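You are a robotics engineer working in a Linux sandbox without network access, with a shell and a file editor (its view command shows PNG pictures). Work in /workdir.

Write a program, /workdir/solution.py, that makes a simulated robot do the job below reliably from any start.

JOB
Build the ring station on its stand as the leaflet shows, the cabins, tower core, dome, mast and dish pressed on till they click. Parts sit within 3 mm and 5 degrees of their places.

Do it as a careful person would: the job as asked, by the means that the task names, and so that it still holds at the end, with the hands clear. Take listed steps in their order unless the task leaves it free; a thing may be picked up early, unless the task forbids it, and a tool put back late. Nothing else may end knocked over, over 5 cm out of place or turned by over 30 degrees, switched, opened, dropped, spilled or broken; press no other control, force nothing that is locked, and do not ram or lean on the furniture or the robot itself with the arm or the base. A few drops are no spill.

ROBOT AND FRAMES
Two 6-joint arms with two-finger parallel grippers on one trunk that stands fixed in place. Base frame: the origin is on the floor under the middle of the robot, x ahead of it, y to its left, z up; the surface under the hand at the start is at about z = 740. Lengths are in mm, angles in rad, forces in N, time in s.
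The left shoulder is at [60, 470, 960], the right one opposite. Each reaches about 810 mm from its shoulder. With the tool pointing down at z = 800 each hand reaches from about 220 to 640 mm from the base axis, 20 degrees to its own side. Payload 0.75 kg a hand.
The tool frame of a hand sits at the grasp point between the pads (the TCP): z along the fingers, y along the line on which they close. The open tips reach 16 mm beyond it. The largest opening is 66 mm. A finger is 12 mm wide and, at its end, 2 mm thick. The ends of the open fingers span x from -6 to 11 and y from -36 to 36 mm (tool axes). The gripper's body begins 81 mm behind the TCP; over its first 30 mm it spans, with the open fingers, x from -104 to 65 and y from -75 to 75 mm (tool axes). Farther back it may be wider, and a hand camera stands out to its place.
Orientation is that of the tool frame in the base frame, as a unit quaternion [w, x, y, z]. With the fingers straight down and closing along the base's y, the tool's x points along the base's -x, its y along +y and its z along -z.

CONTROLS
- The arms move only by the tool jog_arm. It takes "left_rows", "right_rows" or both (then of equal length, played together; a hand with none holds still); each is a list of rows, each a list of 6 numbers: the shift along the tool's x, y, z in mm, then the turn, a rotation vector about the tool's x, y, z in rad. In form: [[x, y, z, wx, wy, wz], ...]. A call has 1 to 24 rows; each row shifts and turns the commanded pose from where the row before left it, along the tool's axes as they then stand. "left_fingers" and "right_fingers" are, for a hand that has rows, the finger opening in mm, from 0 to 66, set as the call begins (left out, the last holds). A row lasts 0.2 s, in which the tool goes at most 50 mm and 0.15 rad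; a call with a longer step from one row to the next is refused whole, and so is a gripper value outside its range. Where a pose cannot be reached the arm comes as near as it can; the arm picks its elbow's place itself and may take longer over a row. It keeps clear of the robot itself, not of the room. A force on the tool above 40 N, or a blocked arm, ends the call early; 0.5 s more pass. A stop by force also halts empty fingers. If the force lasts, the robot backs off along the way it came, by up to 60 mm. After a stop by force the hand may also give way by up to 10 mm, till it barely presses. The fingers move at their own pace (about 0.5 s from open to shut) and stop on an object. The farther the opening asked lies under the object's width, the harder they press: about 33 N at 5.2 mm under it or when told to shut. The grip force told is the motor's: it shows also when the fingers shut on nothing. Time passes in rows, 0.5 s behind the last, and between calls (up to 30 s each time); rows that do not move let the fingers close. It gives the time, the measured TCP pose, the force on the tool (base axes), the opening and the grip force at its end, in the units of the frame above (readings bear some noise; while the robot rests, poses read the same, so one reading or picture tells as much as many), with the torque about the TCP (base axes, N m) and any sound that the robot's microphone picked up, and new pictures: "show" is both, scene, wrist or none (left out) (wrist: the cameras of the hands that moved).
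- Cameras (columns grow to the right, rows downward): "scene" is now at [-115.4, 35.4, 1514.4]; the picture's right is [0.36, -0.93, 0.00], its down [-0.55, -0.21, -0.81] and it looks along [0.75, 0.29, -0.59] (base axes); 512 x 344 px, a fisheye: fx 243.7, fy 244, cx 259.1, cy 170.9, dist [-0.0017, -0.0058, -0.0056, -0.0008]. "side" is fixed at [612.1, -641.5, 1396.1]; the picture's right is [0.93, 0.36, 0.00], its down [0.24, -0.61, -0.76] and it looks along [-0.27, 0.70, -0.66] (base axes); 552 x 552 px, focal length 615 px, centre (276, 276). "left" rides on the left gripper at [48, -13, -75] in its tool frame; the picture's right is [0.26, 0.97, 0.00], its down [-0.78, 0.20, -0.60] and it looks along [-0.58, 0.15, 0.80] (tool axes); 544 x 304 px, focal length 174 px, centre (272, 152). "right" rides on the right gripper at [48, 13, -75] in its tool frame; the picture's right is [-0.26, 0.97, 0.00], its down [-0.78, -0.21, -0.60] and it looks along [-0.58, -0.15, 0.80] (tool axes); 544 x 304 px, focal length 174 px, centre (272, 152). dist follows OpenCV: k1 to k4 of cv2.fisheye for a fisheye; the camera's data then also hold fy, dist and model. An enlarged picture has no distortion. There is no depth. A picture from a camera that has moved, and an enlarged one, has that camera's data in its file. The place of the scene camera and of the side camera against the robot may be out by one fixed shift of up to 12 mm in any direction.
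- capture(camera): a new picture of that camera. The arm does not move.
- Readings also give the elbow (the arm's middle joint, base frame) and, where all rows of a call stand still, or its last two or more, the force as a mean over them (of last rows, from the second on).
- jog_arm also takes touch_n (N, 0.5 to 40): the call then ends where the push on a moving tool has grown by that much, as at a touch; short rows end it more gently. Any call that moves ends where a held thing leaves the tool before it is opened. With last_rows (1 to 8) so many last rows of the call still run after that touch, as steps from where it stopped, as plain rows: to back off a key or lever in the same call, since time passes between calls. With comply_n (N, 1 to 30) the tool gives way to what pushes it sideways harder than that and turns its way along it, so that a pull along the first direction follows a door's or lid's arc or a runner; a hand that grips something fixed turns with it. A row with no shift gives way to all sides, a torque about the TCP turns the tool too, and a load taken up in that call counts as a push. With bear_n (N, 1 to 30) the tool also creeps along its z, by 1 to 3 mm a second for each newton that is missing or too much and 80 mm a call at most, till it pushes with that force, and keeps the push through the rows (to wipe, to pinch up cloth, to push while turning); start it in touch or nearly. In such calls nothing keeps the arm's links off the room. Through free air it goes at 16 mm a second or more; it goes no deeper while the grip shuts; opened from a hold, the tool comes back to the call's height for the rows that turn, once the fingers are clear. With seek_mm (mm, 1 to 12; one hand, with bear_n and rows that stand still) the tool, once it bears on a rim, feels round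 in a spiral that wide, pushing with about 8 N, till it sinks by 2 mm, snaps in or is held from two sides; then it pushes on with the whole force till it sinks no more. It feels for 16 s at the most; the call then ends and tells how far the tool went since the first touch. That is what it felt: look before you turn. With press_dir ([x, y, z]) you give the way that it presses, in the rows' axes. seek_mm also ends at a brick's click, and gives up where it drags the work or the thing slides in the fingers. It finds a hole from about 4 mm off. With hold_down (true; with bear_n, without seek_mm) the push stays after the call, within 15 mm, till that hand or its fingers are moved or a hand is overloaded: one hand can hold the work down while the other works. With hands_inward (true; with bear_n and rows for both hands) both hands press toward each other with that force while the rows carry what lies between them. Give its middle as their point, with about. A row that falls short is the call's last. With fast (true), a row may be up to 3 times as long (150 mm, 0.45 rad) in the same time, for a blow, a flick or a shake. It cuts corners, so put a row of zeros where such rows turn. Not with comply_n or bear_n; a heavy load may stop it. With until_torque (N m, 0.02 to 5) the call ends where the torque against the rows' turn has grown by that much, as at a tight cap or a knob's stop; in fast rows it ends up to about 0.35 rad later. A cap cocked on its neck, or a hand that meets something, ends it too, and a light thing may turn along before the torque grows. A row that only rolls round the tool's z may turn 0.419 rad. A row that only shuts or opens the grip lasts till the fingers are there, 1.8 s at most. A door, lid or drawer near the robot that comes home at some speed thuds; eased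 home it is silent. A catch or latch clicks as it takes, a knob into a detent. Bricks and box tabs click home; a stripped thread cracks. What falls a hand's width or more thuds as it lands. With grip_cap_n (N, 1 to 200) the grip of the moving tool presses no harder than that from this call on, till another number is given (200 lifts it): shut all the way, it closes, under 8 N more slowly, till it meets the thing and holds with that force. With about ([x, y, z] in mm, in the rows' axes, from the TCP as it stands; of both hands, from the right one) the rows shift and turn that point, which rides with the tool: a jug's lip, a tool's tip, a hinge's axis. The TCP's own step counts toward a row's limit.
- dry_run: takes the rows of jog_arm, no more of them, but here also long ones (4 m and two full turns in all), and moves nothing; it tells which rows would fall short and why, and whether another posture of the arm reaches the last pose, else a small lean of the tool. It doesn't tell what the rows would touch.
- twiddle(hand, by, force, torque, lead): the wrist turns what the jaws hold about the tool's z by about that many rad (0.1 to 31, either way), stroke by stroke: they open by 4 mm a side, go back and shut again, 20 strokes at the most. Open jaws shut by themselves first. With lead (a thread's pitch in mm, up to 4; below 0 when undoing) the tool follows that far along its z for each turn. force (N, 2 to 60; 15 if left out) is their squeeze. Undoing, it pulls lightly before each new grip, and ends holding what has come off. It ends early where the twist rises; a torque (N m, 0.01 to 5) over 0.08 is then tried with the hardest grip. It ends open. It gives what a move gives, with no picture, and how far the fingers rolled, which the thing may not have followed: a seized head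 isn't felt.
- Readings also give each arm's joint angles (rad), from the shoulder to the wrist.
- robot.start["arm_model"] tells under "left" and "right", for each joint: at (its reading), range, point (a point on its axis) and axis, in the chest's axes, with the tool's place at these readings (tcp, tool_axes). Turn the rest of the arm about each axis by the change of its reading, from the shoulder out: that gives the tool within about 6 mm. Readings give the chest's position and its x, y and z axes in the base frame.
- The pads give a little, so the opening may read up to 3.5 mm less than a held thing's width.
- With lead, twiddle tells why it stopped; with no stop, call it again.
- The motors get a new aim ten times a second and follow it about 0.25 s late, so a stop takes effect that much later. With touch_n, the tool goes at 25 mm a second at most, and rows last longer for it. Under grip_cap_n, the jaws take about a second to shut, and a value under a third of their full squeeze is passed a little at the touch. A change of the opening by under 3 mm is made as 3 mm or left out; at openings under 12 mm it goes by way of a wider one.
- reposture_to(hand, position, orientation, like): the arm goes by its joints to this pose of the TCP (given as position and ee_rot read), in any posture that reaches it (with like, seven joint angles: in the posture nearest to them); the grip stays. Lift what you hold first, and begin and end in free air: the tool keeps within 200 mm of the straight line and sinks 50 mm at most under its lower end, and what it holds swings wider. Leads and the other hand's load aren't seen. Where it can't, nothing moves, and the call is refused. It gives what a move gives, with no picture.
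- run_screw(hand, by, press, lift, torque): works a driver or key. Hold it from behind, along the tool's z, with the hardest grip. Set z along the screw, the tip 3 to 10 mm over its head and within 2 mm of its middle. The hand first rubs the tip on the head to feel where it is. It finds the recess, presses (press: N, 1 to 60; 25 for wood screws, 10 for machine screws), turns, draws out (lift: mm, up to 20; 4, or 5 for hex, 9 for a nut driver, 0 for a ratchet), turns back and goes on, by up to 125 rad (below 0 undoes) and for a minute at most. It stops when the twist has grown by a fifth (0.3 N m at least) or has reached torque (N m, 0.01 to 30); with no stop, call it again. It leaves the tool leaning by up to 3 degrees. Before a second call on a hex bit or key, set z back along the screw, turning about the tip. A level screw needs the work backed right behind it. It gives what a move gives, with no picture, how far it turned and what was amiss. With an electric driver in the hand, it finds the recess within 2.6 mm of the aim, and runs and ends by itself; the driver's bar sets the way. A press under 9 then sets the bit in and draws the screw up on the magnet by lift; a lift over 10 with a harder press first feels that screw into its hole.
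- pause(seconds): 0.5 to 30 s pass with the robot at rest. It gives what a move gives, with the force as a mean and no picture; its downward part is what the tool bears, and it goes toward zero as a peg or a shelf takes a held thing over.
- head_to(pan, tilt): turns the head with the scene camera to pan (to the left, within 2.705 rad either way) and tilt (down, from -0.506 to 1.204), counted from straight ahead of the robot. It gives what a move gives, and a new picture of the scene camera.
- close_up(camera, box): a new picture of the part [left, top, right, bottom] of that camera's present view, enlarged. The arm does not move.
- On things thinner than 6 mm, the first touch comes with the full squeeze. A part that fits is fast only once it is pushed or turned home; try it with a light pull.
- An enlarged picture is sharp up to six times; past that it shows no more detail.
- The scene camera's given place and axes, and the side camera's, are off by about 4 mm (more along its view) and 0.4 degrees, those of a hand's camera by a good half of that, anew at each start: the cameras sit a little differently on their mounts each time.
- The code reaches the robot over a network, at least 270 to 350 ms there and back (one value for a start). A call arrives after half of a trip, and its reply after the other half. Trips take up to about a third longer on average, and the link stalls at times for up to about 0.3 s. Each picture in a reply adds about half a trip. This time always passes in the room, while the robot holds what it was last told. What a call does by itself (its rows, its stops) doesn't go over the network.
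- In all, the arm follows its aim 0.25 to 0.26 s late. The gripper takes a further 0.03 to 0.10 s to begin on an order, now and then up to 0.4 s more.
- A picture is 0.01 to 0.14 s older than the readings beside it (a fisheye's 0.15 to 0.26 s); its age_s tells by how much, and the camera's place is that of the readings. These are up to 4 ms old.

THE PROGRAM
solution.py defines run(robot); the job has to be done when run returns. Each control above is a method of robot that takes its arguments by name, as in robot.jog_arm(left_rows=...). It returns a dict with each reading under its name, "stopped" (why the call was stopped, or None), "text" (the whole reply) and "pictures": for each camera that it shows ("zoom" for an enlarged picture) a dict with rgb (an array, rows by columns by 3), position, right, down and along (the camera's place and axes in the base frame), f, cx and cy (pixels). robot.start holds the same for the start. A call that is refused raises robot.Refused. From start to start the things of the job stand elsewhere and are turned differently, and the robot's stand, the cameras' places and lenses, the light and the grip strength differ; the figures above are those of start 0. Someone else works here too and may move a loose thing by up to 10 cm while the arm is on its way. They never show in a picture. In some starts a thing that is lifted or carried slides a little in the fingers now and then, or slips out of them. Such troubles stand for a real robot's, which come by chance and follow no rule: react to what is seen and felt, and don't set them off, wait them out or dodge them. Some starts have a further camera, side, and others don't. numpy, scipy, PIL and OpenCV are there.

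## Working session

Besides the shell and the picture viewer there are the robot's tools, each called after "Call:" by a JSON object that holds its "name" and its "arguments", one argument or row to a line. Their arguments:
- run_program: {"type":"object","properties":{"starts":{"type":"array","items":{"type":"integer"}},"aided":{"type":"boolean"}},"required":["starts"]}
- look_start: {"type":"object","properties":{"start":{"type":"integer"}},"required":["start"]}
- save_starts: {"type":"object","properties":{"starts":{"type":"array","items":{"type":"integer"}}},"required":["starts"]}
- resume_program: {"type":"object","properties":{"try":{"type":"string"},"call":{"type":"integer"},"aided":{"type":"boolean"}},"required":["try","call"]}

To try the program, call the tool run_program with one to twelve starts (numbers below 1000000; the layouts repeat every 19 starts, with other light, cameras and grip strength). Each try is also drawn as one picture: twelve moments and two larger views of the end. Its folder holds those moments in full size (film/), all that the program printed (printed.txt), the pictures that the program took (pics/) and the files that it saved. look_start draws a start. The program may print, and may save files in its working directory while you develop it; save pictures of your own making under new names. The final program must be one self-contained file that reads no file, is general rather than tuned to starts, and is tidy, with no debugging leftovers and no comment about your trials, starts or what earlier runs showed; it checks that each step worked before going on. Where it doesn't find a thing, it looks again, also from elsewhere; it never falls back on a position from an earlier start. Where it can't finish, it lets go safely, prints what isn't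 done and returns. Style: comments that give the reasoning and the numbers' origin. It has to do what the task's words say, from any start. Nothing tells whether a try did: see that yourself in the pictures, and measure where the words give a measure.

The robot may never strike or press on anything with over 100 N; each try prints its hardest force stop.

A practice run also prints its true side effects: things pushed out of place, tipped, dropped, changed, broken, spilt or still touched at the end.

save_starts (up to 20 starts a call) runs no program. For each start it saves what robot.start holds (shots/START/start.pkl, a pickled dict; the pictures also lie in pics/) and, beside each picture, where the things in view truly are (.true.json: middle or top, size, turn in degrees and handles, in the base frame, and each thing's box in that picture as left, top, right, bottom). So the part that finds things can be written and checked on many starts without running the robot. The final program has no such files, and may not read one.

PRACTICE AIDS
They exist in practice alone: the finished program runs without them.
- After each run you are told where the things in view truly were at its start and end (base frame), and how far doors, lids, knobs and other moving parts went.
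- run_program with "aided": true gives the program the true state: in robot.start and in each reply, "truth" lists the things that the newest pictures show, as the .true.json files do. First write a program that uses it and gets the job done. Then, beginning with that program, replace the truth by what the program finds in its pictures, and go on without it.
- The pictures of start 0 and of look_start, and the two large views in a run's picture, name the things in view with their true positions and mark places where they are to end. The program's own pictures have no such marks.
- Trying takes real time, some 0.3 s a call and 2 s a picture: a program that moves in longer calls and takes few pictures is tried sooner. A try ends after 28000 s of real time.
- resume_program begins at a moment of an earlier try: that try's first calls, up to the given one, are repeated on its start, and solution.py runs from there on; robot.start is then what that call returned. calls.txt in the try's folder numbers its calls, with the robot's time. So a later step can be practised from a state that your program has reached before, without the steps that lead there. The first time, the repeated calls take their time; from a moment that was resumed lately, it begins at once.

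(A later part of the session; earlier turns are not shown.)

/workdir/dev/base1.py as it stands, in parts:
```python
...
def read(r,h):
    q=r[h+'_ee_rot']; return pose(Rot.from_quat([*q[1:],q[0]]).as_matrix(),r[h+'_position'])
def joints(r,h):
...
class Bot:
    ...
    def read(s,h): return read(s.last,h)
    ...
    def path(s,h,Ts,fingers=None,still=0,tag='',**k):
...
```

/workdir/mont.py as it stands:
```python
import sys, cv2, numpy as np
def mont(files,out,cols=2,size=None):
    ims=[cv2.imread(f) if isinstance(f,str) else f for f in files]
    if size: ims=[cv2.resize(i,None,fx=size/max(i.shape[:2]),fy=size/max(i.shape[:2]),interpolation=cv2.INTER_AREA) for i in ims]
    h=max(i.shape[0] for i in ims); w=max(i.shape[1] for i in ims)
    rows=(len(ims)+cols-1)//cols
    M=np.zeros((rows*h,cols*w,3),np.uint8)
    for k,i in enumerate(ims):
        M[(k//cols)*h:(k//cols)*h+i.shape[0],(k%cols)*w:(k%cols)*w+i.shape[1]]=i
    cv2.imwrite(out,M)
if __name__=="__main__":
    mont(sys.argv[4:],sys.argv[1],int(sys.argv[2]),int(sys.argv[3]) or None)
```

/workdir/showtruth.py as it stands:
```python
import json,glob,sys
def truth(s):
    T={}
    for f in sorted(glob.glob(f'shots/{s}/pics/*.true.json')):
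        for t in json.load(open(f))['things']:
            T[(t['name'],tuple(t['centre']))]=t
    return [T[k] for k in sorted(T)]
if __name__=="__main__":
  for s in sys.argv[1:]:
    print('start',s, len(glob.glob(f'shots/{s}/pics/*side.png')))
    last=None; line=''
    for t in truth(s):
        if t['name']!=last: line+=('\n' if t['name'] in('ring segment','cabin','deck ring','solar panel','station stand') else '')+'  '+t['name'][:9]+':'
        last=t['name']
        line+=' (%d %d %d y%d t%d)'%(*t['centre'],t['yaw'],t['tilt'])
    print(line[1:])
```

View /tmp/m.png

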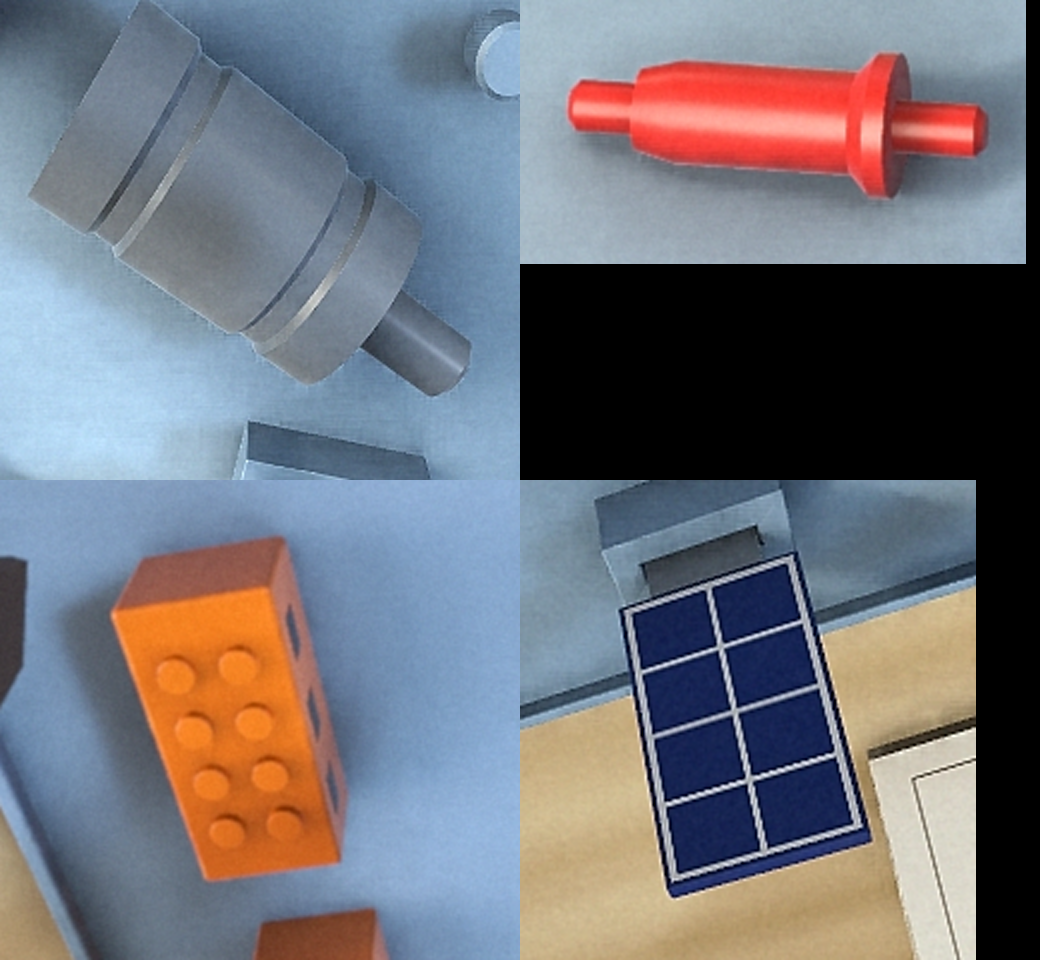

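```bash
cd /workdir; cat > dev/geo.py <<'EOF'
import numpy as np, cv2
from scipy.spatial.transform import Rotation

inv = np.linalg.inv
norm = np.linalg.norm
rad = np.radians
EYE = np.eye(3)
UP = np.array([0., 0., 1.])


def turn(v):
    return cv2.Rodrigues(np.asarray(v, float))[0]


def turn_of(R):
    return Rotation.from_matrix(R[:3, :3]).as_rotvec()


def Rx(a):
    return turn([a, 0, 0])


def Ry(a):
    return turn([0, a, 0])


def Rz(a):
    return turn([0, 0, a])


def pose(R=EYE, p=(0, 0, 0)):
    T = np.eye(4)
    T[:3, :3], T[:3, 3] = R, p
    return T


def shift(x, y, z):
    return pose(EYE, (x, y, z))


def carry(T, P):
    return np.asarray(P, float) @ T[:3, :3].T + T[:3, 3]


def unit(v):
    return v / np.maximum(norm(v, axis=-1, keepdims=True), 1e-12)


class Shape:
    """A solid as its edges and its triangles.

    An edge is two points and the normals of the two faces that meet there. A sharp edge shows
    whenever one of these faces does, a smooth one only where it is part of the outline."""

    def __init__(self, ends=(), normals=(), sharp=(), tris=()):
        self.ends = np.array(ends, float).reshape(-1, 2, 3)
        self.normals = np.array(normals, float).reshape(-1, 2, 3)
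        self.sharp = np.array(sharp, bool)
        self.tris = np.array(tris, float).reshape(-1, 3, 3)

    def __add__(self, o):
        return Shape(np.r_[self.ends, o.ends], np.r_[self.normals, o.normals],
                     np.r_[self.sharp, o.sharp], np.r_[self.tris, o.tris])

    def at(self, T):
        return Shape(carry(T, self.ends), self.normals @ T[:3, :3].T, self.sharp, carry(T, self.tris))


def join(shapes):
    return sum(shapes, Shape())


def loft(rings, sharp_rings, caps=(None, None)):
    """The skin over closed polygons of equal count, anticlockwise and listed upward."""
    V = np.array(rings, float)
    W = np.roll(V, -1, 1)
    N = unit(np.cross(W[1:] - V[:-1], V[1:] - W[:-1]))
    n = V.shape[1]
    ends, normals, sharp = [], [], []
    around = [np.tile(-UP, (n, 1)), *N, np.tile(UP, (n, 1))]
    for i in range(len(V)):
        if norm(W[i] - V[i], axis=1).max() > 1e-6:
            ends += list(zip(V[i], W[i]))
            normals += list(zip(around[i], around[i + 1]))
            sharp += [i in sharp_rings] * n
    for i in range(len(N)):
        if np.abs(N[i][:, 2]).min() < .999:
            before = np.roll(N[i], 1, 0)
            ends += list(zip(V[i], V[i + 1]))
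            normals += list(zip(before, N[i]))
            sharp += list((before * N[i]).sum(1) < .8)
    tris = [np.stack([V[:-1], W[:-1], W[1:]], 2), np.stack([V[:-1], W[1:], V[1:]], 2)]
    tris = list(np.concatenate(tris).reshape(-1, 3, 3))
    for ring, cap, order in ((V[0], caps[0], [0, 2, 1]), (V[-1], caps[1], [0, 1, 2])):
        cap = [(0, k, k + 1) for k in range(1, n - 1)] if cap is None else cap
        tris += [ring[list(t)][order] for t in cap]
    return Shape(ends, normals, sharp, tris)


def circle(r, z, n=40):
    a = np.arange(n) * 2 * np.pi / n
    r = r * 2 / (1 + np.cos(np.pi / n))        # the polygon straddles the true circle
    return np.c_[r * np.cos(a), r * np.sin(a), np.full(n, z)]


def lathe(profile, n=40, smooth=()):
    """A turned part from its (radius, height) outline; the rings in smooth are no creases."""
    return loft([circle(r, z, n) for r, z in profile], set(range(len(profile))) - set(smooth))


def prism(outline, z0, z1, cap=None):
    return loft([[(x, y, z) for x, y in outline] for z in (z0, z1)], {0, 1}, (cap, cap))


def block(x0, x1, y0, y1, z0, z1):
    return prism([(x0, y0), (x1, y0), (x1, y1), (x0, y1)], z0, z1)


def mark(outline, normal=UP):
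    """A closed line on a face: a window, a printed cell, the mouth of a hole."""
    P = np.array(outline, float)
    return Shape(list(zip(P, np.roll(P, -1, 0))), [(normal, normal)] * len(P), [True] * len(P))


def wall_mark(u0, u1, z0, z1, y):
    return mark([(u0, y, z0), (u1, y, z0), (u1, y, z1), (u0, y, z1)], (0, np.sign(y), 0))


def without(shape, drop):
    """The shape less those edges whose middle points drop() picks: seams inside a flush joint."""
    keep = ~drop(shape.ends.mean(1))
    return Shape(shape.ends[keep], shape.normals[keep], shape.sharp[keep], shape.tris)


class Picture:
    """An undistorted picture and its lens."""

    def __init__(self, data):
        self.rgb = data['rgb']
        self.h, self.w = self.rgb.shape[:2]
        self.f, self.c = float(data['f']), np.array([data['cx'], data['cy']], float) - .5
        self.read = pose(np.c_[data['right'], data['down'], data['along']], data['position'])
        self.read[:3, :3] = Rotation.from_matrix(self.read[:3, :3]).as_matrix()
        self._slopes = {}

    def pixel(self, P):
        return P[..., :2] / np.maximum(P[..., 2:], 1.) * self.f + self.c

    def slopes(self, blur):
        if blur not in self._slopes:
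            I = cv2.GaussianBlur(self.rgb.astype(np.float32), (0, 0), blur)
            I = np.log(I + 30)            # contrast counts alike in light and in shade
            self._slopes[blur] = [cv2.Sobel(I, cv2.CV_32F, a, 1 - a, ksize=3, scale=1 / 8) for a in (1, 0)]
        return self._slopes[blur]


def hidden(P, tris, slack=.4):
    """Which of the points (camera frame) lie behind one of the triangles."""
    out = np.zeros(len(P), bool)
    N = np.cross(tris[:, 1] - tris[:, 0], tris[:, 2] - tris[:, 0])
    D = (N * tris[:, 0]).sum(1)
    keep = (D < -1e-9) & (tris[:, :, 2].min(1) > 1)
    tris, N, D = tris[keep], N[keep], D[keep]
    if not len(tris) or not len(P):
        return out
    uv = (P[:, :2] / P[:, 2:]).astype(np.float32)
    tv = (tris[:, :, :2] / tris[:, :, 2:]).astype(np.float32)
    lo, hi = tv.min(1), tv.max(1)
    i, j = np.nonzero((uv[:, :1] >= lo[:, 0]) & (uv[:, :1] <= hi[:, 0]) & (uv[:, 1:] >= lo[:, 1]) & (uv[:, 1:] <= hi[:, 1]))
    a = tv[j] - uv[i, None]
    b = np.roll(a, -1, 1)
    inside = (a[..., 0] * b[..., 1] - a[..., 1] * b[..., 0] <= 0).all(1)
    i, j = i[inside], j[inside]
    gap = ((N[j] * P[i]).sum(1) - D[j]) / norm(N[j], axis=1)
    out[i[gap < -slack * .25]] = True
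    return out


def contour(shape, T, pic, spacing=4., cover=None):
    """Points along the edges that the picture should show of the shape at T (camera frame).

    Gives the points and the edges' directions in the shape's frame, and for each point the
    side on which the outside lies (0 for edges inside the outline)."""
    E = carry(T, shape.ends)
    mid = E.mean(1)
    N = shape.normals @ T[:3, :3].T
    facing = (N * unit(mid)[:, None]).sum(2)
    front = facing < 0
    outline = front[:, 0] != front[:, 1]
    use = (outline | shape.sharp & front.any(1)) & (E[:, :, 2].min(1) > 5)
    idx = np.nonzero(use)[0]
    uv = pic.pixel(E[idx])
    run = np.r_[0, np.cumsum(np.minimum(norm(uv[:, 1] - uv[:, 0], axis=1), 4000))]
    s = np.arange(spacing / 2, run[-1], spacing)
    k = np.searchsorted(run, s, 'right') - 1
    t = (s - run[k]) / (run[k + 1] - run[k])
    e = idx[k]
    D = shape.ends[e, 1] - shape.ends[e, 0]
    P = shape.ends[e, 0] + t[:, None] * D
    C = carry(T, P)
    u = pic.pixel(C)
    ok = (u > 2).all(1) & (u < (pic.w - 3, pic.h - 3)).all(1)
    tris = carry(T, shape.tris)
    ok[ok] = ~hidden(C[ok], tris if cover is None else np.r_[tris, cover])
    out = np.where(outline[e, None], shape.normals[e].sum(1), 0)
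    return P[ok], unit(D[ok]), out[ok]


def across(pic, T, P, D):
    """Pixels of the points, and the picture's unit normals to their edges."""
    C = carry(T, P)
    u = pic.pixel(C)
    d = unit(pic.pixel(C + .01 * D @ T[:3, :3].T) - u)
    return C, u, np.c_[-d[:, 1], d[:, 0]]


def edges_near(pic, u, n, reach, blur):
    """The strongest colour steps on the normals through u: their offsets and strengths."""
    step = max(.5, blur / 2)
    t = np.arange(-reach - step, reach + step * 1.5, step)
    along = np.c_[n[:, 1], -n[:, 0]]
    gx, gy = pic.slopes(blur)
    X = Y = 0
    for s in (-1.5 * blur, 0, 1.5 * blur):
        m = (u[:, None] + t[:, None] * n[:, None] + s * along[:, None]).astype(np.float32)
        X = X + cv2.remap(gx, m, None, cv2.INTER_CUBIC, borderMode=cv2.BORDER_CONSTANT) / 3
        Y = Y + cv2.remap(gy, m, None, cv2.INTER_CUBIC, borderMode=cv2.BORDER_CONSTANT) / 3
    nx, ny = n[:, 0, None, None], n[:, 1, None, None]
    g = norm(X * nx + Y * ny, axis=2)
    skew = norm(X * ny - Y * nx, axis=2)
    a, b, c = g[:, :-2], g[:, 1:-1], g[:, 2:]
    peak = (b > a) & (b >= c)
    off = t[1:-1] + step * .5 * (a - c) / np.minimum(a - 2 * b + c, -1e-9) * peak
    strength = np.maximum(b - 2 * skew[:, 1:-1], 0) * blur * peak
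    return off, strength / (strength + .02) * (strength > .006)


def match(pic, u, n, width, blur):
    """For each point the likeliest edge, if edges are expected within about width pixels."""
    off, s = edges_near(pic, u, n, 3 * width + 1, blur)
    like = s * s / (1 + (off / width) ** 2) ** 2
    k = like.argmax(1)
    r = np.arange(len(u))
    best = like[r, k]
    return off[r, k], best * best / (like.sum(1) + 1e-9), s[r, k]


def pull(pic, T, P, C, n):
    """How the offsets along n change with a shift and a turn of the shape in its own frame."""
    z = C[:, 2:]
    g = np.c_[n, -(n * C[:, :2]).sum(1, keepdims=True) / z] * pic.f / z @ T[:3, :3]
    return np.c_[g, np.cross(P, g)]


def nudge(T, d):
    return T @ pose(turn(d[3:]), d[:3])


def apart(A, B):
    """The shift and turn, in A's frame, that lead from A to B."""
    D = inv(A) @ B
    return np.r_[D[:3, 3], turn_of(D)]
EOF
cat > dev/models.py <<'EOF'
from geo import *
def m_stand(p):
    zt=p['zt'];z0=zt-p['th'];a=p['aw'];hub=p['hub'];x0,x1,w=p['x0'],p['x1'],p['pw']
    xa=np.sqrt(hub**2-a*a)
    arm=prism([(xa,-a),(x0,-a),(x0,a),(xa,a)],z0,zt)
    arm=without(arm,lambda m:(m[:,0]>x0-.01)|((m[:,0]<xa+.01)&(np.abs(m[:,1])<a-.01)))
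    pad=prism([(x0,-w),(x1,-w),(x1,w),(x0,w),(x0,a),(x0,-a)],zt-p['pth'],zt)
    pad=without(pad,lambda m:(m[:,0]<x0+.01)&(np.abs(m[:,1])<a-.01))
    peg=lathe([(p['pr'],zt),(p['pr'],p['ptop']-p['pc']),(p['pr']-p['pc'],p['ptop'])],20,smooth=[1])
    arm=arm+pad+join(peg.at(shift(p['px'],s*p['py'],0)) for s in(1,-1))
    s0,s1,sw,sz=p['s0'],p['s1'],p['sw'],p['sz']
    slot=block(s0,s1,-sw,sw,zt,sz)+mark([(p['m0'],-p['mw'],sz),(p['m1'],-p['mw'],sz),(p['m1'],p['mw'],sz),(p['m0'],p['mw'],sz)])
    H=without(lathe([(hub,z0),(hub,zt)],64),lambda m:np.abs(m[:,:2]).min(1)<a)
    return (join(arm.at(pose(Rz(k*np.pi/2))) for k in range(4))+slot+slot.at(pose(Rz(np.pi)))+H
        +lathe([(p['cr'],zt),(p['cr'],p['ctop']-p['cc']),(p['cr']-p['cc'],p['ctop'])],28,smooth=[1])
        +lathe([(p['dr'],0),(p['dr'],p['dh'])],72))
def m_segment(p):
    ri,ro,A,h=p['ri'],p['ro'],p['A']/80,p['h'];n=20
    a=np.linspace(-A,A,n+1)
    out=[(ro*np.cos(t),ro*np.sin(t)) for t in a]+[(ri*np.cos(t),ri*np.sin(t)) for t in a[::-1]]
    cap=[t for k in range(n) for t in((k,k+1,2*n-k),(k,2*n-k,2*n+1-k))]
    S=prism(out,0,h,cap)
    for s in(1,-1): S=S+mark(circle(p['hr'],h,20)+[p['hx'],s*p['hy'],0])+mark(circle(p['hr'],0,20)+[p['hx'],s*p['hy'],0],-UP)
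    for k in(-1.5,-.5,.5,1.5):
        S=S+mark([(p['w0'],-p['ww'],h),(p['w1'],-p['ww'],h),(p['w1'],p['ww'],h),(p['w0'],p['ww'],h)]).at(pose(Rz(k*p['wp']/80)))
    return S.at(shift(-80,0,0))
def m_cabin(p):
    S=block(-p['l'],p['l'],-p['w'],p['w'],0,p['h'])
    for k in(-1,0,1):
        for s in(1,-1): S=S+wall_mark(k*p['wp']-p['ww'],k*p['wp']+p['ww'],p['w0'],p['w1'],s*(p['w']+.1))
    stud=lathe([(p['sr'],p['h']),(p['sr'],p['top'])],16)
    return S+join(stud.at(shift(i*p['sx'],j*p['sy'],0)) for i in(-1.5,-.5,.5,1.5) for j in(-.5,.5))
def m_core(p):
    r,g,c=p['r'],p['g'],p['c']
    pr=[(r,0)]
    for z in(p['g1'],p['g2']): pr+=[(r,z-p['gw']),(g,z-p['gw']+c),(g,z+p['gw']-c),(r,z+p['gw'])]
    pr+=[(r,p['h']),(p['pr'],p['h']),(p['pr'],p['top']-p['pc']),(p['pr']-p['pc'],p['top'])]
    return lathe(pr,smooth=[11])+mark(circle(p['hr'],0),-UP)
def m_deck(p):
    r,h,c=p['r'],p['h'],p['c']
    return lathe([(r-c,0),(r,c),(r,h-c),(r-c,h)],56,smooth=[0,1,2,3] if 0 else [1,3])+mark(circle(p['hr'],h))+mark(circle(p['hr'],0),-UP)
def m_dome(p):
    a=np.linspace(0,p['amax']/10,9)
    pr=[(p['r'],0)]+[(p['r']*np.cos(t),p['z1']+p['b']*np.sin(t)) for t in a]
    return lathe(pr,40,smooth=range(1,10))+mark(circle(p['hr'],p['h'],20))+mark(circle(p['br'],0),-UP)
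def m_mast(p):
    c=p['c']
    return lathe([(p['br']-c,0),(p['br'],c),(p['br'],p['z1']),(p['fr'],p['z1']),(p['fr'],p['z2']),(p['r'],p['z3']),(p['r'],p['z4']),(p['r2'],p['z5']),(p['tr'],p['z5']),(p['tr'],p['top']-c),(p['tr']-c,p['top'])],28,smooth=[1,6,9])
def m_dish(p):
    return lathe([(p['hr'],0),(p['hr'],p['z1']),(p['r'],p['z2']),(p['r'],p['top']),(p['ri'],p['top']),(2,p['zb']),(p['pr'],p['zb']),(p['pr'],p['pt'])],40,smooth=[5,6])
def m_panel(p):
    w,t=p['w'],p['t']
    S=block(-w,w,-t,t,p['z0'],p['top'])+block(-p['tw'],p['tw'],-p['tt'],p['tt'],0,p['z0'])
    for s in(1,-1):
        for i in(-.5,.5):
            for j in(-1.5,-.5,.5,1.5):
                x=i*p['cx'];z=p['cz']+j*p['cp'];S=S+wall_mark(x-p['cw'],x+p['cw'],z-p['ch'],z+p['ch'],s*(t+.1))
    return S
PAR=dict(
 stand=dict(zt=50,th=8,pth=6,aw=8,hub=22,x0=70,x1=92,pw=23,pr=2.5,ptop=67,pc=1,px=80,py=12,s0=37,s1=63,sw=5.5,sz=63,m0=39,m1=61,mw=3,cr=5,ctop=63,cc=1,dr=60,dh=8),
 segment=dict(ri=72,ro=88,A=61.8,h=10,hr=3,hx=64.5,hy=48,w0=78,w1=85,ww=5.2,wp=15.5),
 cabin=dict(l=21,w=10,h=16,wp=12,ww=3,w0=6,w1=12,sr=2.5,top=18,sx=8.5,sy=9),
 core=dict(r=14,g=13,c=1,g1=11,g2=34,gw=2.5,h=45,pr=4.8,top=63,pc=1,hr=5.7),
 deck=dict(r=25,h=10,c=1,hr=6),
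 dome=dict(r=17,z1=10,b=13.3,amax=13.8,h=23,hr=3.2,br=5.5),
 mast=dict(br=2.7,c=.7,z1=9,fr=7,z2=11,r=5,z3=13,z4=30,r2=4,z5=35,tr=2.7,top=42),
 dish=dict(hr=7,z1=7,r=18,z2=15,top=18,ri=16.5,zb=11,pr=1.2,pt=18),
 panel=dict(w=16,t=1.5,z0=20,top=76,tw=10,tt=1.5,cx=14.5,cz=48,cp=13.3,cw=6.7,ch=6.1))
PAR['segment']['hx']=(80+12)/2**.5
MK=dict(stand=m_stand,segment=m_segment,cabin=m_cabin,core=m_core,deck=m_deck,dome=m_dome,mast=m_mast,dish=m_dish,panel=m_panel)
NAME={'station stand':'stand','ring segment':'segment','cabin':'cabin','tower core':'core','deck ring':'deck','dome':'dome','mast':'mast','radar dish':'dish','solar panel':'panel'}
def truth_poses(t):
    """candidate poses from a truth entry"""
    k=NAME[t['name']];y=rad(t['yaw']);c=np.array(t['centre'])
    if k=='segment': return [pose(Rz(y+np.pi/2),c)@shift(8,0,-5)]
    if k=='cabin': return [pose(Rz(y+np.pi/2),c)@shift(0,0,-9)]
    h=t['size'][2]
    if t['tilt']>30: return [pose(Rz(y+j*np.pi/2)@Ry(rad(t['tilt'])),c)@shift(0,0,-h/2) for j in range(4)]
    return [pose(Rz(y),c)@shift(0,0,-h/2)]
EOF
cat > dev/fit0.py <<'EOF'
from geo import *
def sweep(pic,shape,T,reach,cover=None,scale=None):
    """best image shift"""
    P,D,O=contour(shape,T,pic,5,cover)
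    if len(P)<10: return 0,T
    C,u,n=across(pic,T,P,D)
    k=4
    if not hasattr(pic,'maps'):
        gx,gy=pic.slopes(1.5);M=[]
        for b in range(8):
            a=b*np.pi/8;g=norm(gx*np.cos(a)+gy*np.sin(a),axis=2)-1.5*norm(-gx*np.sin(a)+gy*np.cos(a),axis=2)
            g=np.maximum(g,0)*1.5;g=g/(g+.03)
            g=cv2.dilate(g.astype(np.float32),np.ones((7,7)))
            M.append(cv2.resize(g,(pic.w//k,pic.h//k),interpolation=cv2.INTER_AREA))
        pic.maps=M
    r=int(reach/k);M=[np.pad(m,r+1) for m in pic.maps]
    b=np.round(np.arctan2(n[:,1],n[:,0])/(np.pi/8)).astype(int)%8
    ij=(u//k).astype(int)+1
    S=np.zeros((2*r+1,2*r+1),np.float32)
    for (x,y),bb in zip(ij,b): S+=M[bb][y:y+2*r+1,x:x+2*r+1]
    y,x=np.unravel_index(S.argmax(),S.shape)
    c=C.mean(0);d=np.array([x-r,y-r,0])*k/pic.f*c[2]
    R=turn(np.cross(unit(c),unit(c+d)))
    return S.max()/(len(P)+20),pose(R)@T
def refine(pics,shape,T,sig=(10,10,10,.1,.1,.1),widths=(6,4,3,2,1.5,1,1,.7),cover=None):
    T0=T;W=np.diag(1/np.array(sig,float)**2)
    for w in widths:
        M=[]
        for pic in pics:
            P,D,O=contour(shape,T,pic,3,cover)
            if len(P)<3: continue
            C,u,n=across(pic,T,P,D);off,wt,s=match(pic,u,n,w,1. if w<2.5 else 1.5)
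            M.append((pic,P,u+off[:,None]*n,n,wt,s))
        if not M: return T,0,M
        for it in range(3):
            H=W*3;g=W@apart(T,T0)*3;q=[]
            for pic,P,tg,n,wt,s in M:
                C=carry(T,P);r=((tg-pic.pixel(C))*n).sum(1);J=pull(pic,T,P,C,n)
                k=wt/w**2/(1+(r/w)**2)
                H=H+J.T@(J*k[:,None]);g=g+J.T@(k*r);q.append((np.abs(r)<1.2)&(s>.25))
            T=nudge(T,np.linalg.solve(H,g))
    return T,np.concatenate(q).mean(),M
def draw(pic,shape,T,cover=None,img=None,col=(0,255,0),up=1):
    I=cv2.resize(pic.rgb[...,::-1],None,fx=up,fy=up,interpolation=cv2.INTER_CUBIC).copy() if img is None else img
    P,D,O=contour(shape,T,pic,3,cover)
    for x,y in (pic.pixel(carry(T,P))+.5)*up: I[int(y),int(x)]=col
    return I
EOF
cat > dev/collect.py <<'EOF'
import sys,pickle,glob; sys.path.insert(0,'/workdir')
from fit0 import *; from models import *
import base1
from mont import mont
from showtruth import truth
import os; os.chdir('/workdir')
SH={k:MK[k](PAR[k]) for k in MK}
obs=[]
for st in (4,8):
    L=pickle.load(open(f'runs/005_start{st}/log.pkl','rb'));TR=truth(st)
    for e in L:
        if e['name']!='close_up': continue
        pic=Picture(e['pics']['zoom']);k=NAME[e['tag']]
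        ts=[t for t in TR if t['name']==e['tag']]
        t=min(ts,key=lambda t:norm(pic.pixel(carry(inv(pic.read),t['centre']))-[272,152]))
        h='left' if k in('cabin','segment') else 'right'
        c=[]
        for W in truth_poses(t):
            for sc in(.88,.94,1,1.06,1.12):
                T=inv(pic.read)@W;m=carry(inv(pic.read),t['centre']);T[:3,3]+=m*(sc-1)
                c.append((*sweep(pic,SH[k],T,200),W))
        c.sort(key=lambda x:-x[0])
        T,q,M,W=max([(*refine([pic],SH[k],T),W) for s,T,W in c[:3]],key=lambda x:x[1])
        obs.append(dict(st=st,k=k,h=h,pic=pic,T=T,q=q,W=W,state=e['state'],t=t));pic._slopes={};del pic.maps
        print(st,k,round(c[0][0],2),round(q,2),end='; ')
pickle.dump(obs,open('/tmp/obs.pkl','wb'))
mont([draw(o['pic'],SH[o['k']],o['T']) for o in obs if o['st']==8][:18],'/tmp/m.png',3)
EOF
cd dev; time python3 collect.py
```

```text
4 deck 0.76 0.82; 4 deck 0.75 0.66; 4 panel 0.85 0.81; 4 panel 0.84 0.87; 4 core 0.67 0.73; 4 core 0.63 0.77; 4 dome 0.73 0.94; 4 dome 0.7 0.95; 4 mast 0.42 0.27; 4 mast 0.51 0.28; 4 dish 0.8 0.77; 4 dish 0.79 0.6; 4 stand 0.7 0.64; 4 stand 0.63 0.67; 4 stand 0.67 0.66; 4 stand 0.66 0.46; 4 stand 0.47 0.48; 4 stand 0.57 0.47; 4 stand 0.77 0.63; 4 stand 0.76 0.59; 4 stand 0.75 0.54; 4 stand 0.63 0.49; 4 stand 0.6 0.52; 4 stand 0.68 0.51; 4 stand 0.61 0.53; 4 stand 0.67 0.5; 4 cabin 0.77 0.51; 4 segment 0.68 0.58; 4 segment 0.74 0.57; 4 cabin 0.72 0.68; 4 cabin 0.78 0.51; 8 deck 0.75 0.75; 8 deck 0.74 0.69; 8 panel 0.84 0.76; 8 panel 0.85 0.79; 8 core 0.63 0.79; 8 core 0.62 0.69; 8 dome 0.71 0.94; 8 dome 0.69 0.94; 8 mast 0.49 0.22; 8 mast 0.52 0.22; 8 dish 0.79 0.71; 8 dish 0.76 0.65; 8 stand 0.67 0.56; 8 stand 0.63 0.64; 8 stand 0.65 0.58; 8 stand 0.55 0.35; 8 stand 0.62 0.64; 8 stand 0.53 0.37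; 8 stand 0.7 0.5; 8 stand 0.74 0.58; 8 stand 0.67 0.5; 8 stand 0.65 0.42; 8 stand 0.57 0.53; 8 stand 0.63 0.46; 8 stand 0.57 0.59; 8 stand 0.58 0.55; 8 cabin 0.75 0.76; 8 cabin 0.73 0.55; 8 segment 0.73 0.64; 8 segment 0.77 0.54; 8 cabin 0.75 0.69; 8 cabin 0.74 0.52; 
real	0m18.642s
user	0m17.596s
sys	0m1.173s
```

View /tmp/m.png

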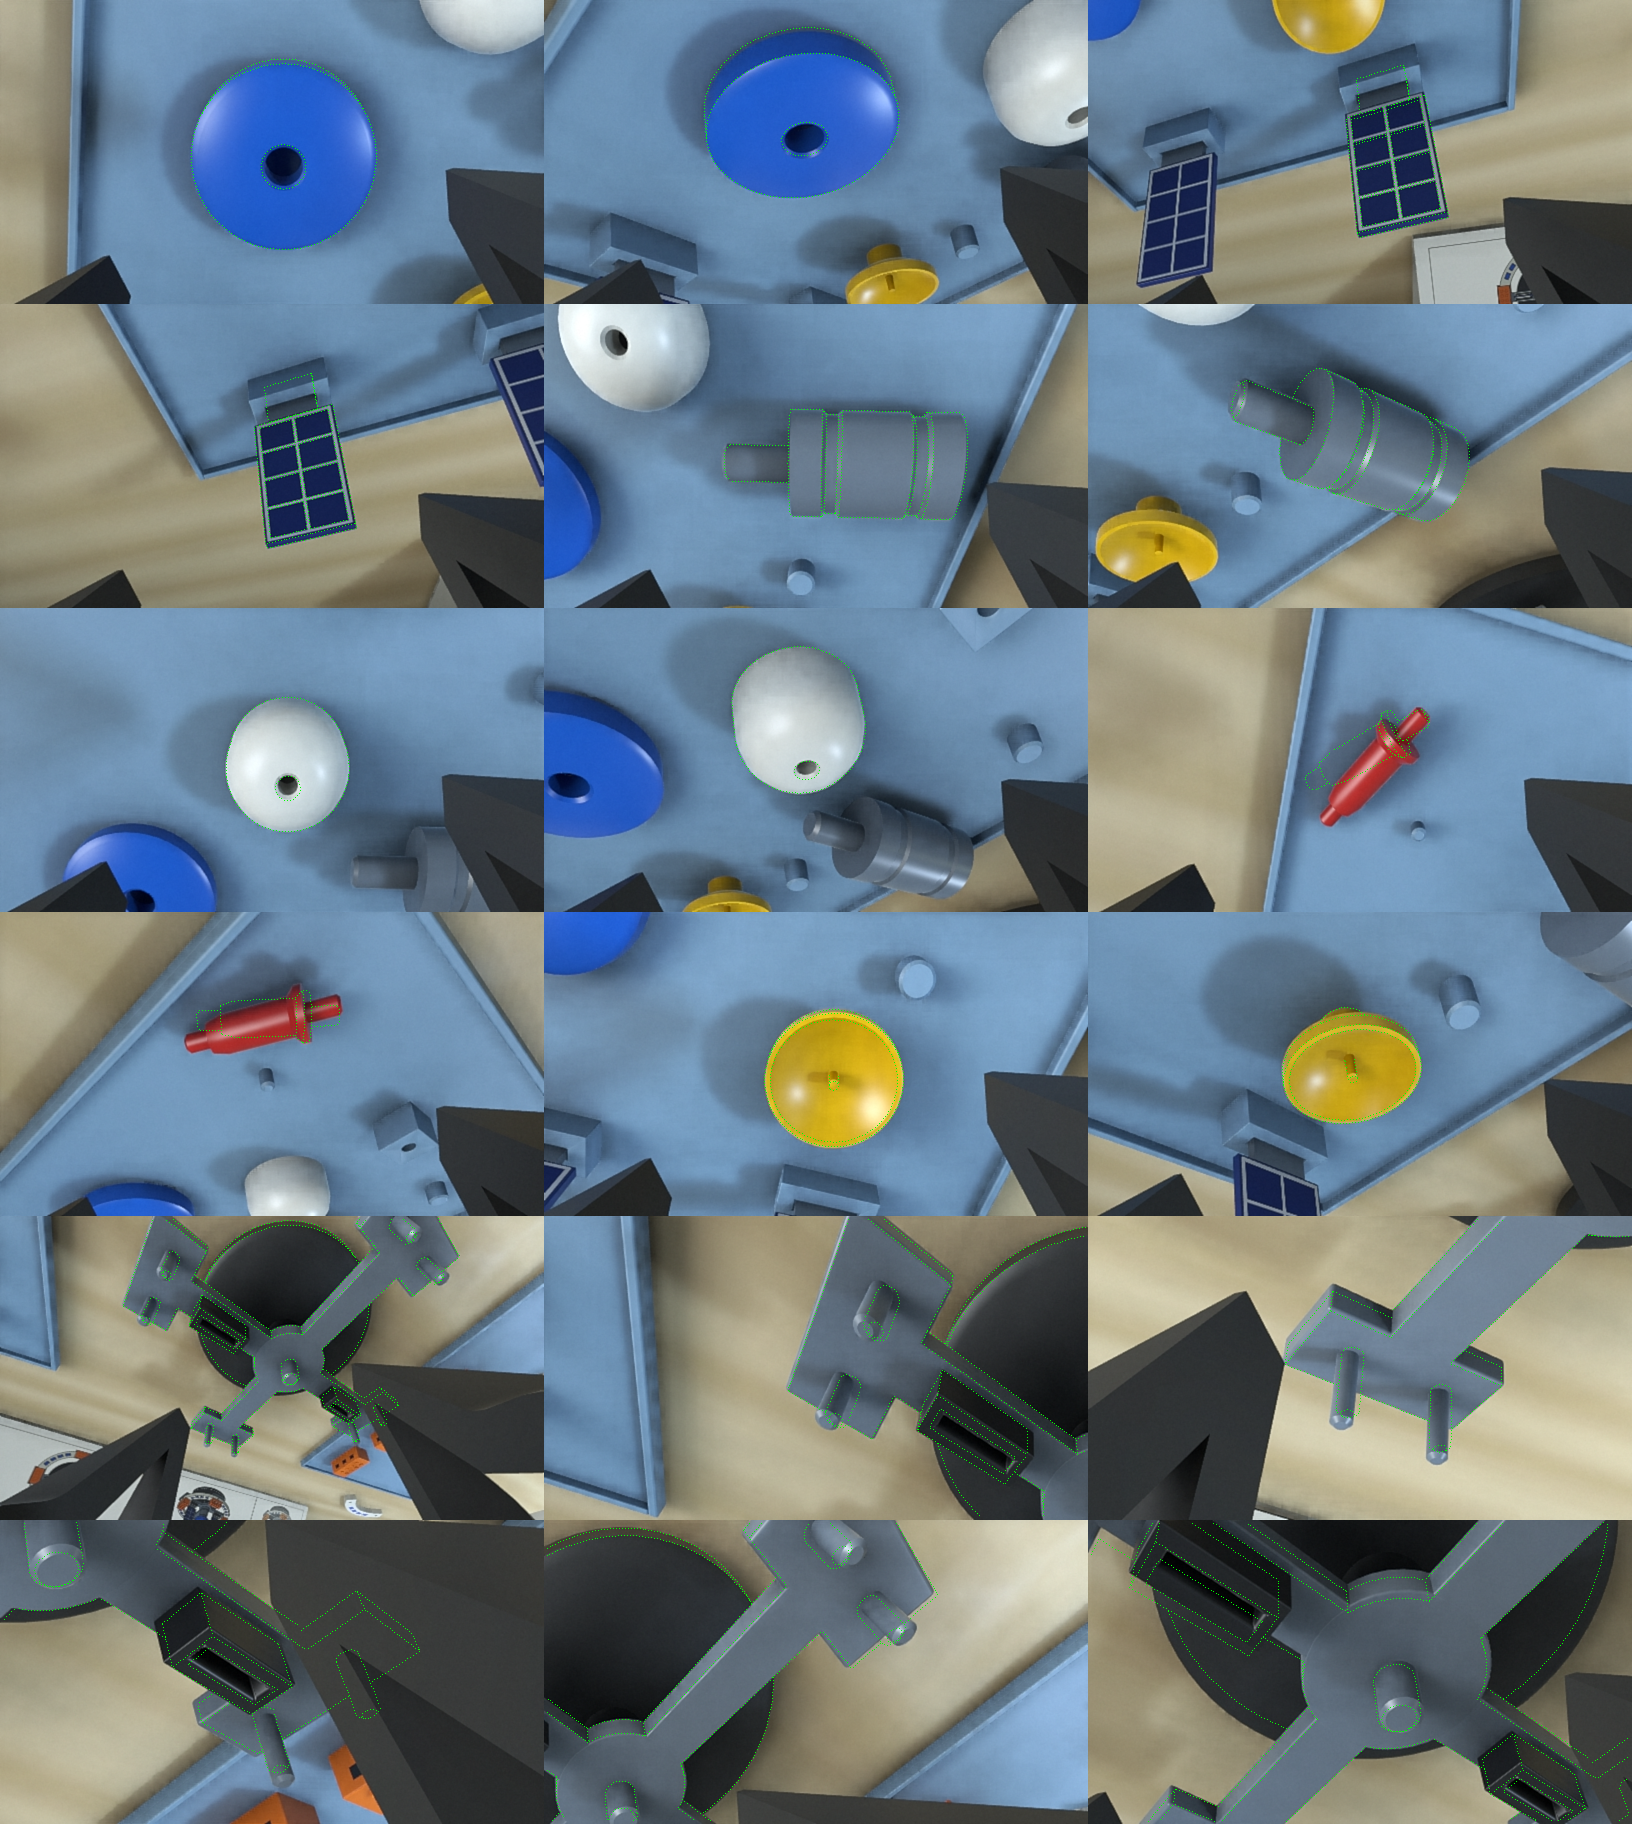

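```bash
cd /workdir/dev; python3 - <<'EOF'
import re
s=open('geo.py').read()
s=s.replace("""            I = np.log(I + 30)            # contrast counts alike in light and in shade
            self._slopes[blur] = [cv2.Sobel(I, cv2.CV_32F, a, 1 - a, ksize=3, scale=1 / 8) for a in (1, 0)]""",
"""            level = cv2.GaussianBlur(I, (0, 0), 6 * blur) + 40     # contrast counts alike in light and shade
            self._slopes[blur] = [cv2.Sobel(I, cv2.CV_32F, a, 1 - a, ksize=3, scale=1 / 8) / level for a in (1, 0)]""")
s=s.replace("    return P[ok], unit(D[ok]), out[ok]","    contour.last = e[ok], t[ok]\n    return P[ok], unit(D[ok]), out[ok]")
open('geo.py','w').write(s)
s=open('models.py').read()
s=s.replace("j*np.pi/2)@Ry(rad(t['tilt'])),c)@shift(0,0,-h/2) for j in range(4)]","j*np.pi/12)@Ry(rad(t['tilt'])),c)@shift(0,0,-h/2) for j in (range(24) if k=='mast' else (0,6,12,18))]")
open('models.py','w').write(s)
EOF
python3 collect.py >/dev/null; cat > dims.py <<'EOF'
import sys,pickle,json; sys.path.insert(0,'/workdir')
from fit0 import *; from models import *
from mont import mont
FIX=dict(stand=['ptop','px'],segment=['ro'],cabin=['l'],core=['top'],deck=['r'],dome=['r'],mast=['top'],dish=['r','top'],panel=['w','top','tt'])
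def fitdims(k,groups,par,fix,widths=(5,4,3,2,2,1.5,1.5,1,1,.8,.8,.8)):
    names=[n for n in par if n not in fix];p0=dict(par)
    for w in widths:
        S=MK[k](par);dS=[]
        for n in names:
            q=dict(par);q[n]+=1e-4;dS.append((MK[k](q).ends-S.ends)/1e-4)
        dS=np.array(dS);m=len(names);N=m+6*len(groups)
        H=np.eye(N)*1e-3;g=np.zeros(N);H[:m,:m]+=np.eye(m)*1.;g[:m]=[(p0[n]-par[n])*1. for n in names];Q=[]
        for gi,G in enumerate(groups):
            for pic in G['pics']:
                T=G['T'];P,D,O=contour(S,T,pic,3,G.get('cover'));e,t=contour.last
                if len(P)<3: continue
                C,u,n=across(pic,T,P,D);off,wt,s=match(pic,u,n,w,1.);Jp=pull(pic,T,P,C,n)
                dP=dS[:,e,0]*(1-t)[:,None]+dS[:,e,1]*t[:,None]
                J=np.zeros((len(P),N));J[:,:m]=(dP*Jp[:,:3]).sum(2).T;J[:,m+6*gi:m+6*gi+6]=Jp
                kk=wt/w**2/(1+(off/w)**2);H+=J.T@(J*kk[:,None]);g+=J.T@(kk*off);Q.append(((np.abs(off)<.8)&(s>.25)).mean())
            H[m+6*gi+3:m+6*gi+6,m+6*gi+3:m+6*gi+6]+=np.eye(3)*10
        d=np.linalg.solve(H,g)*1.3
        for i,n in enumerate(names): par[n]+=d[i]
        for gi,G in enumerate(groups): G['T']=nudge(G['T'],d[m+6*gi:m+6*gi+6])
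    sd=np.sqrt(np.diag(inv(H)))
    print(k,'q %.2f'%np.mean(Q),' '.join('%s=%.2f%s'%(n,par[n],'?' if sd[i]>.15 else '') for i,n in enumerate(names)))
if __name__=='__main__':
    obs=pickle.load(open('/tmp/obs.pkl','rb'))
    for k in sys.argv[1:]:
        groups=[]
        for o in obs:
            if o['k']!=k: continue
            if groups and norm(groups[-1]['pics'][0].read[:3,3]-o['pic'].read[:3,3])<3 and k=='stand':
                T,q,M=refine([o['pic']],MK[k](PAR[k]),groups[-1]['T']);groups.append(dict(T=T,pics=[o['pic']]))
            else: groups.append(dict(T=o['T'],pics=[o['pic']]))
        fitdims(k,groups,PAR[k],FIX[k])
        S=MK[k](PAR[k]);mont([draw(p,S,G['T']) for G in groups for p in G['pics']][:8],f'/tmp/d_{k}.png',2)
EOF
time python3 dims.py stand segment cabin core deck dome mast dish panel
```

```text
stand q 0.59 zt=48.79 th=7.62 pth=7.49 aw=7.97 hub=22.04 x0=68.18 x1=90.40 pw=22.76 pr=2.41 pc=-0.03 py=12.02 s0=34.18 s1=61.73 sw=5.86 sz=60.88 m0=37.29 m1=61.65 mw=2.56 cr=4.93 ctop=61.75 cc=-0.01 dr=59.97 dh=11.81
segment q 0.87 ri=71.33 A=60.47? h=9.24 hr=2.65 hx=64.49 hy=47.44 w0=76.51 w1=83.21 ww=5.33 wp=16.66
cabin q 0.79 w=10.02 h=17.79 wp=12.24 ww=3.03 w0=8.48 w1=13.44 sr=2.40 top=19.43 sx=8.11 sy=8.15
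core q 0.76 r=14.28 g=13.28 c=1.04 g1=10.74 g2=34.17 gw=2.54 h=44.91 pr=5.02 pc=-0.02 hr=6.27
deck q 0.92 h=8.23 c=0.66 hr=5.17
dome q 1.00 z1=9.64? b=15.10? amax=13.86? h=23.00? hr=3.20? br=5.50?
mast q 0.78 br=2.39 c=0.87 z1=8.95 fr=6.77 z2=11.07 r=4.77 z3=12.96 z4=30.95? r2=3.78 z5=35.13? tr=2.38
dish q 0.79 hr=6.88 z1=7.00? z2=13.98 ri=16.72 zb=11.02? pr=1.29 pt=17.12
panel q 0.90 t=2.05 z0=19.89? tw=10.71 cx=14.35 cz=48.15 cp=13.66 cw=6.58 ch=6.13
real	0m12.069s
user	0m18.562s
sys	0m0.348s
```

```bash
cd /workdir/dev; python3 - <<'EOF'
import sys,pickle,glob;sys.path.insert(0,'/workdir')
import cv2;from mont import mont
F=sorted(glob.glob('/workdir/runs/005_start8/pics/*zoom.png'))
up=lambda i,s:cv2.resize(i,None,fx=s,fy=s,interpolation=cv2.INTER_CUBIC)
R=lambda n:cv2.imread(F[n])
g=lambda I:(255*(I/255.)**.6).astype('uint8')
mont([up(R(14)[80:270,190:420],2.4),g(up(R(15)[0:230,20:298],2)),g(up(R(17)[40:270,190:468],2)),up(R(1)[15:215,140:380],2.3)],'/tmp/m.png',2)
EOF
```

```text
(no output)
```

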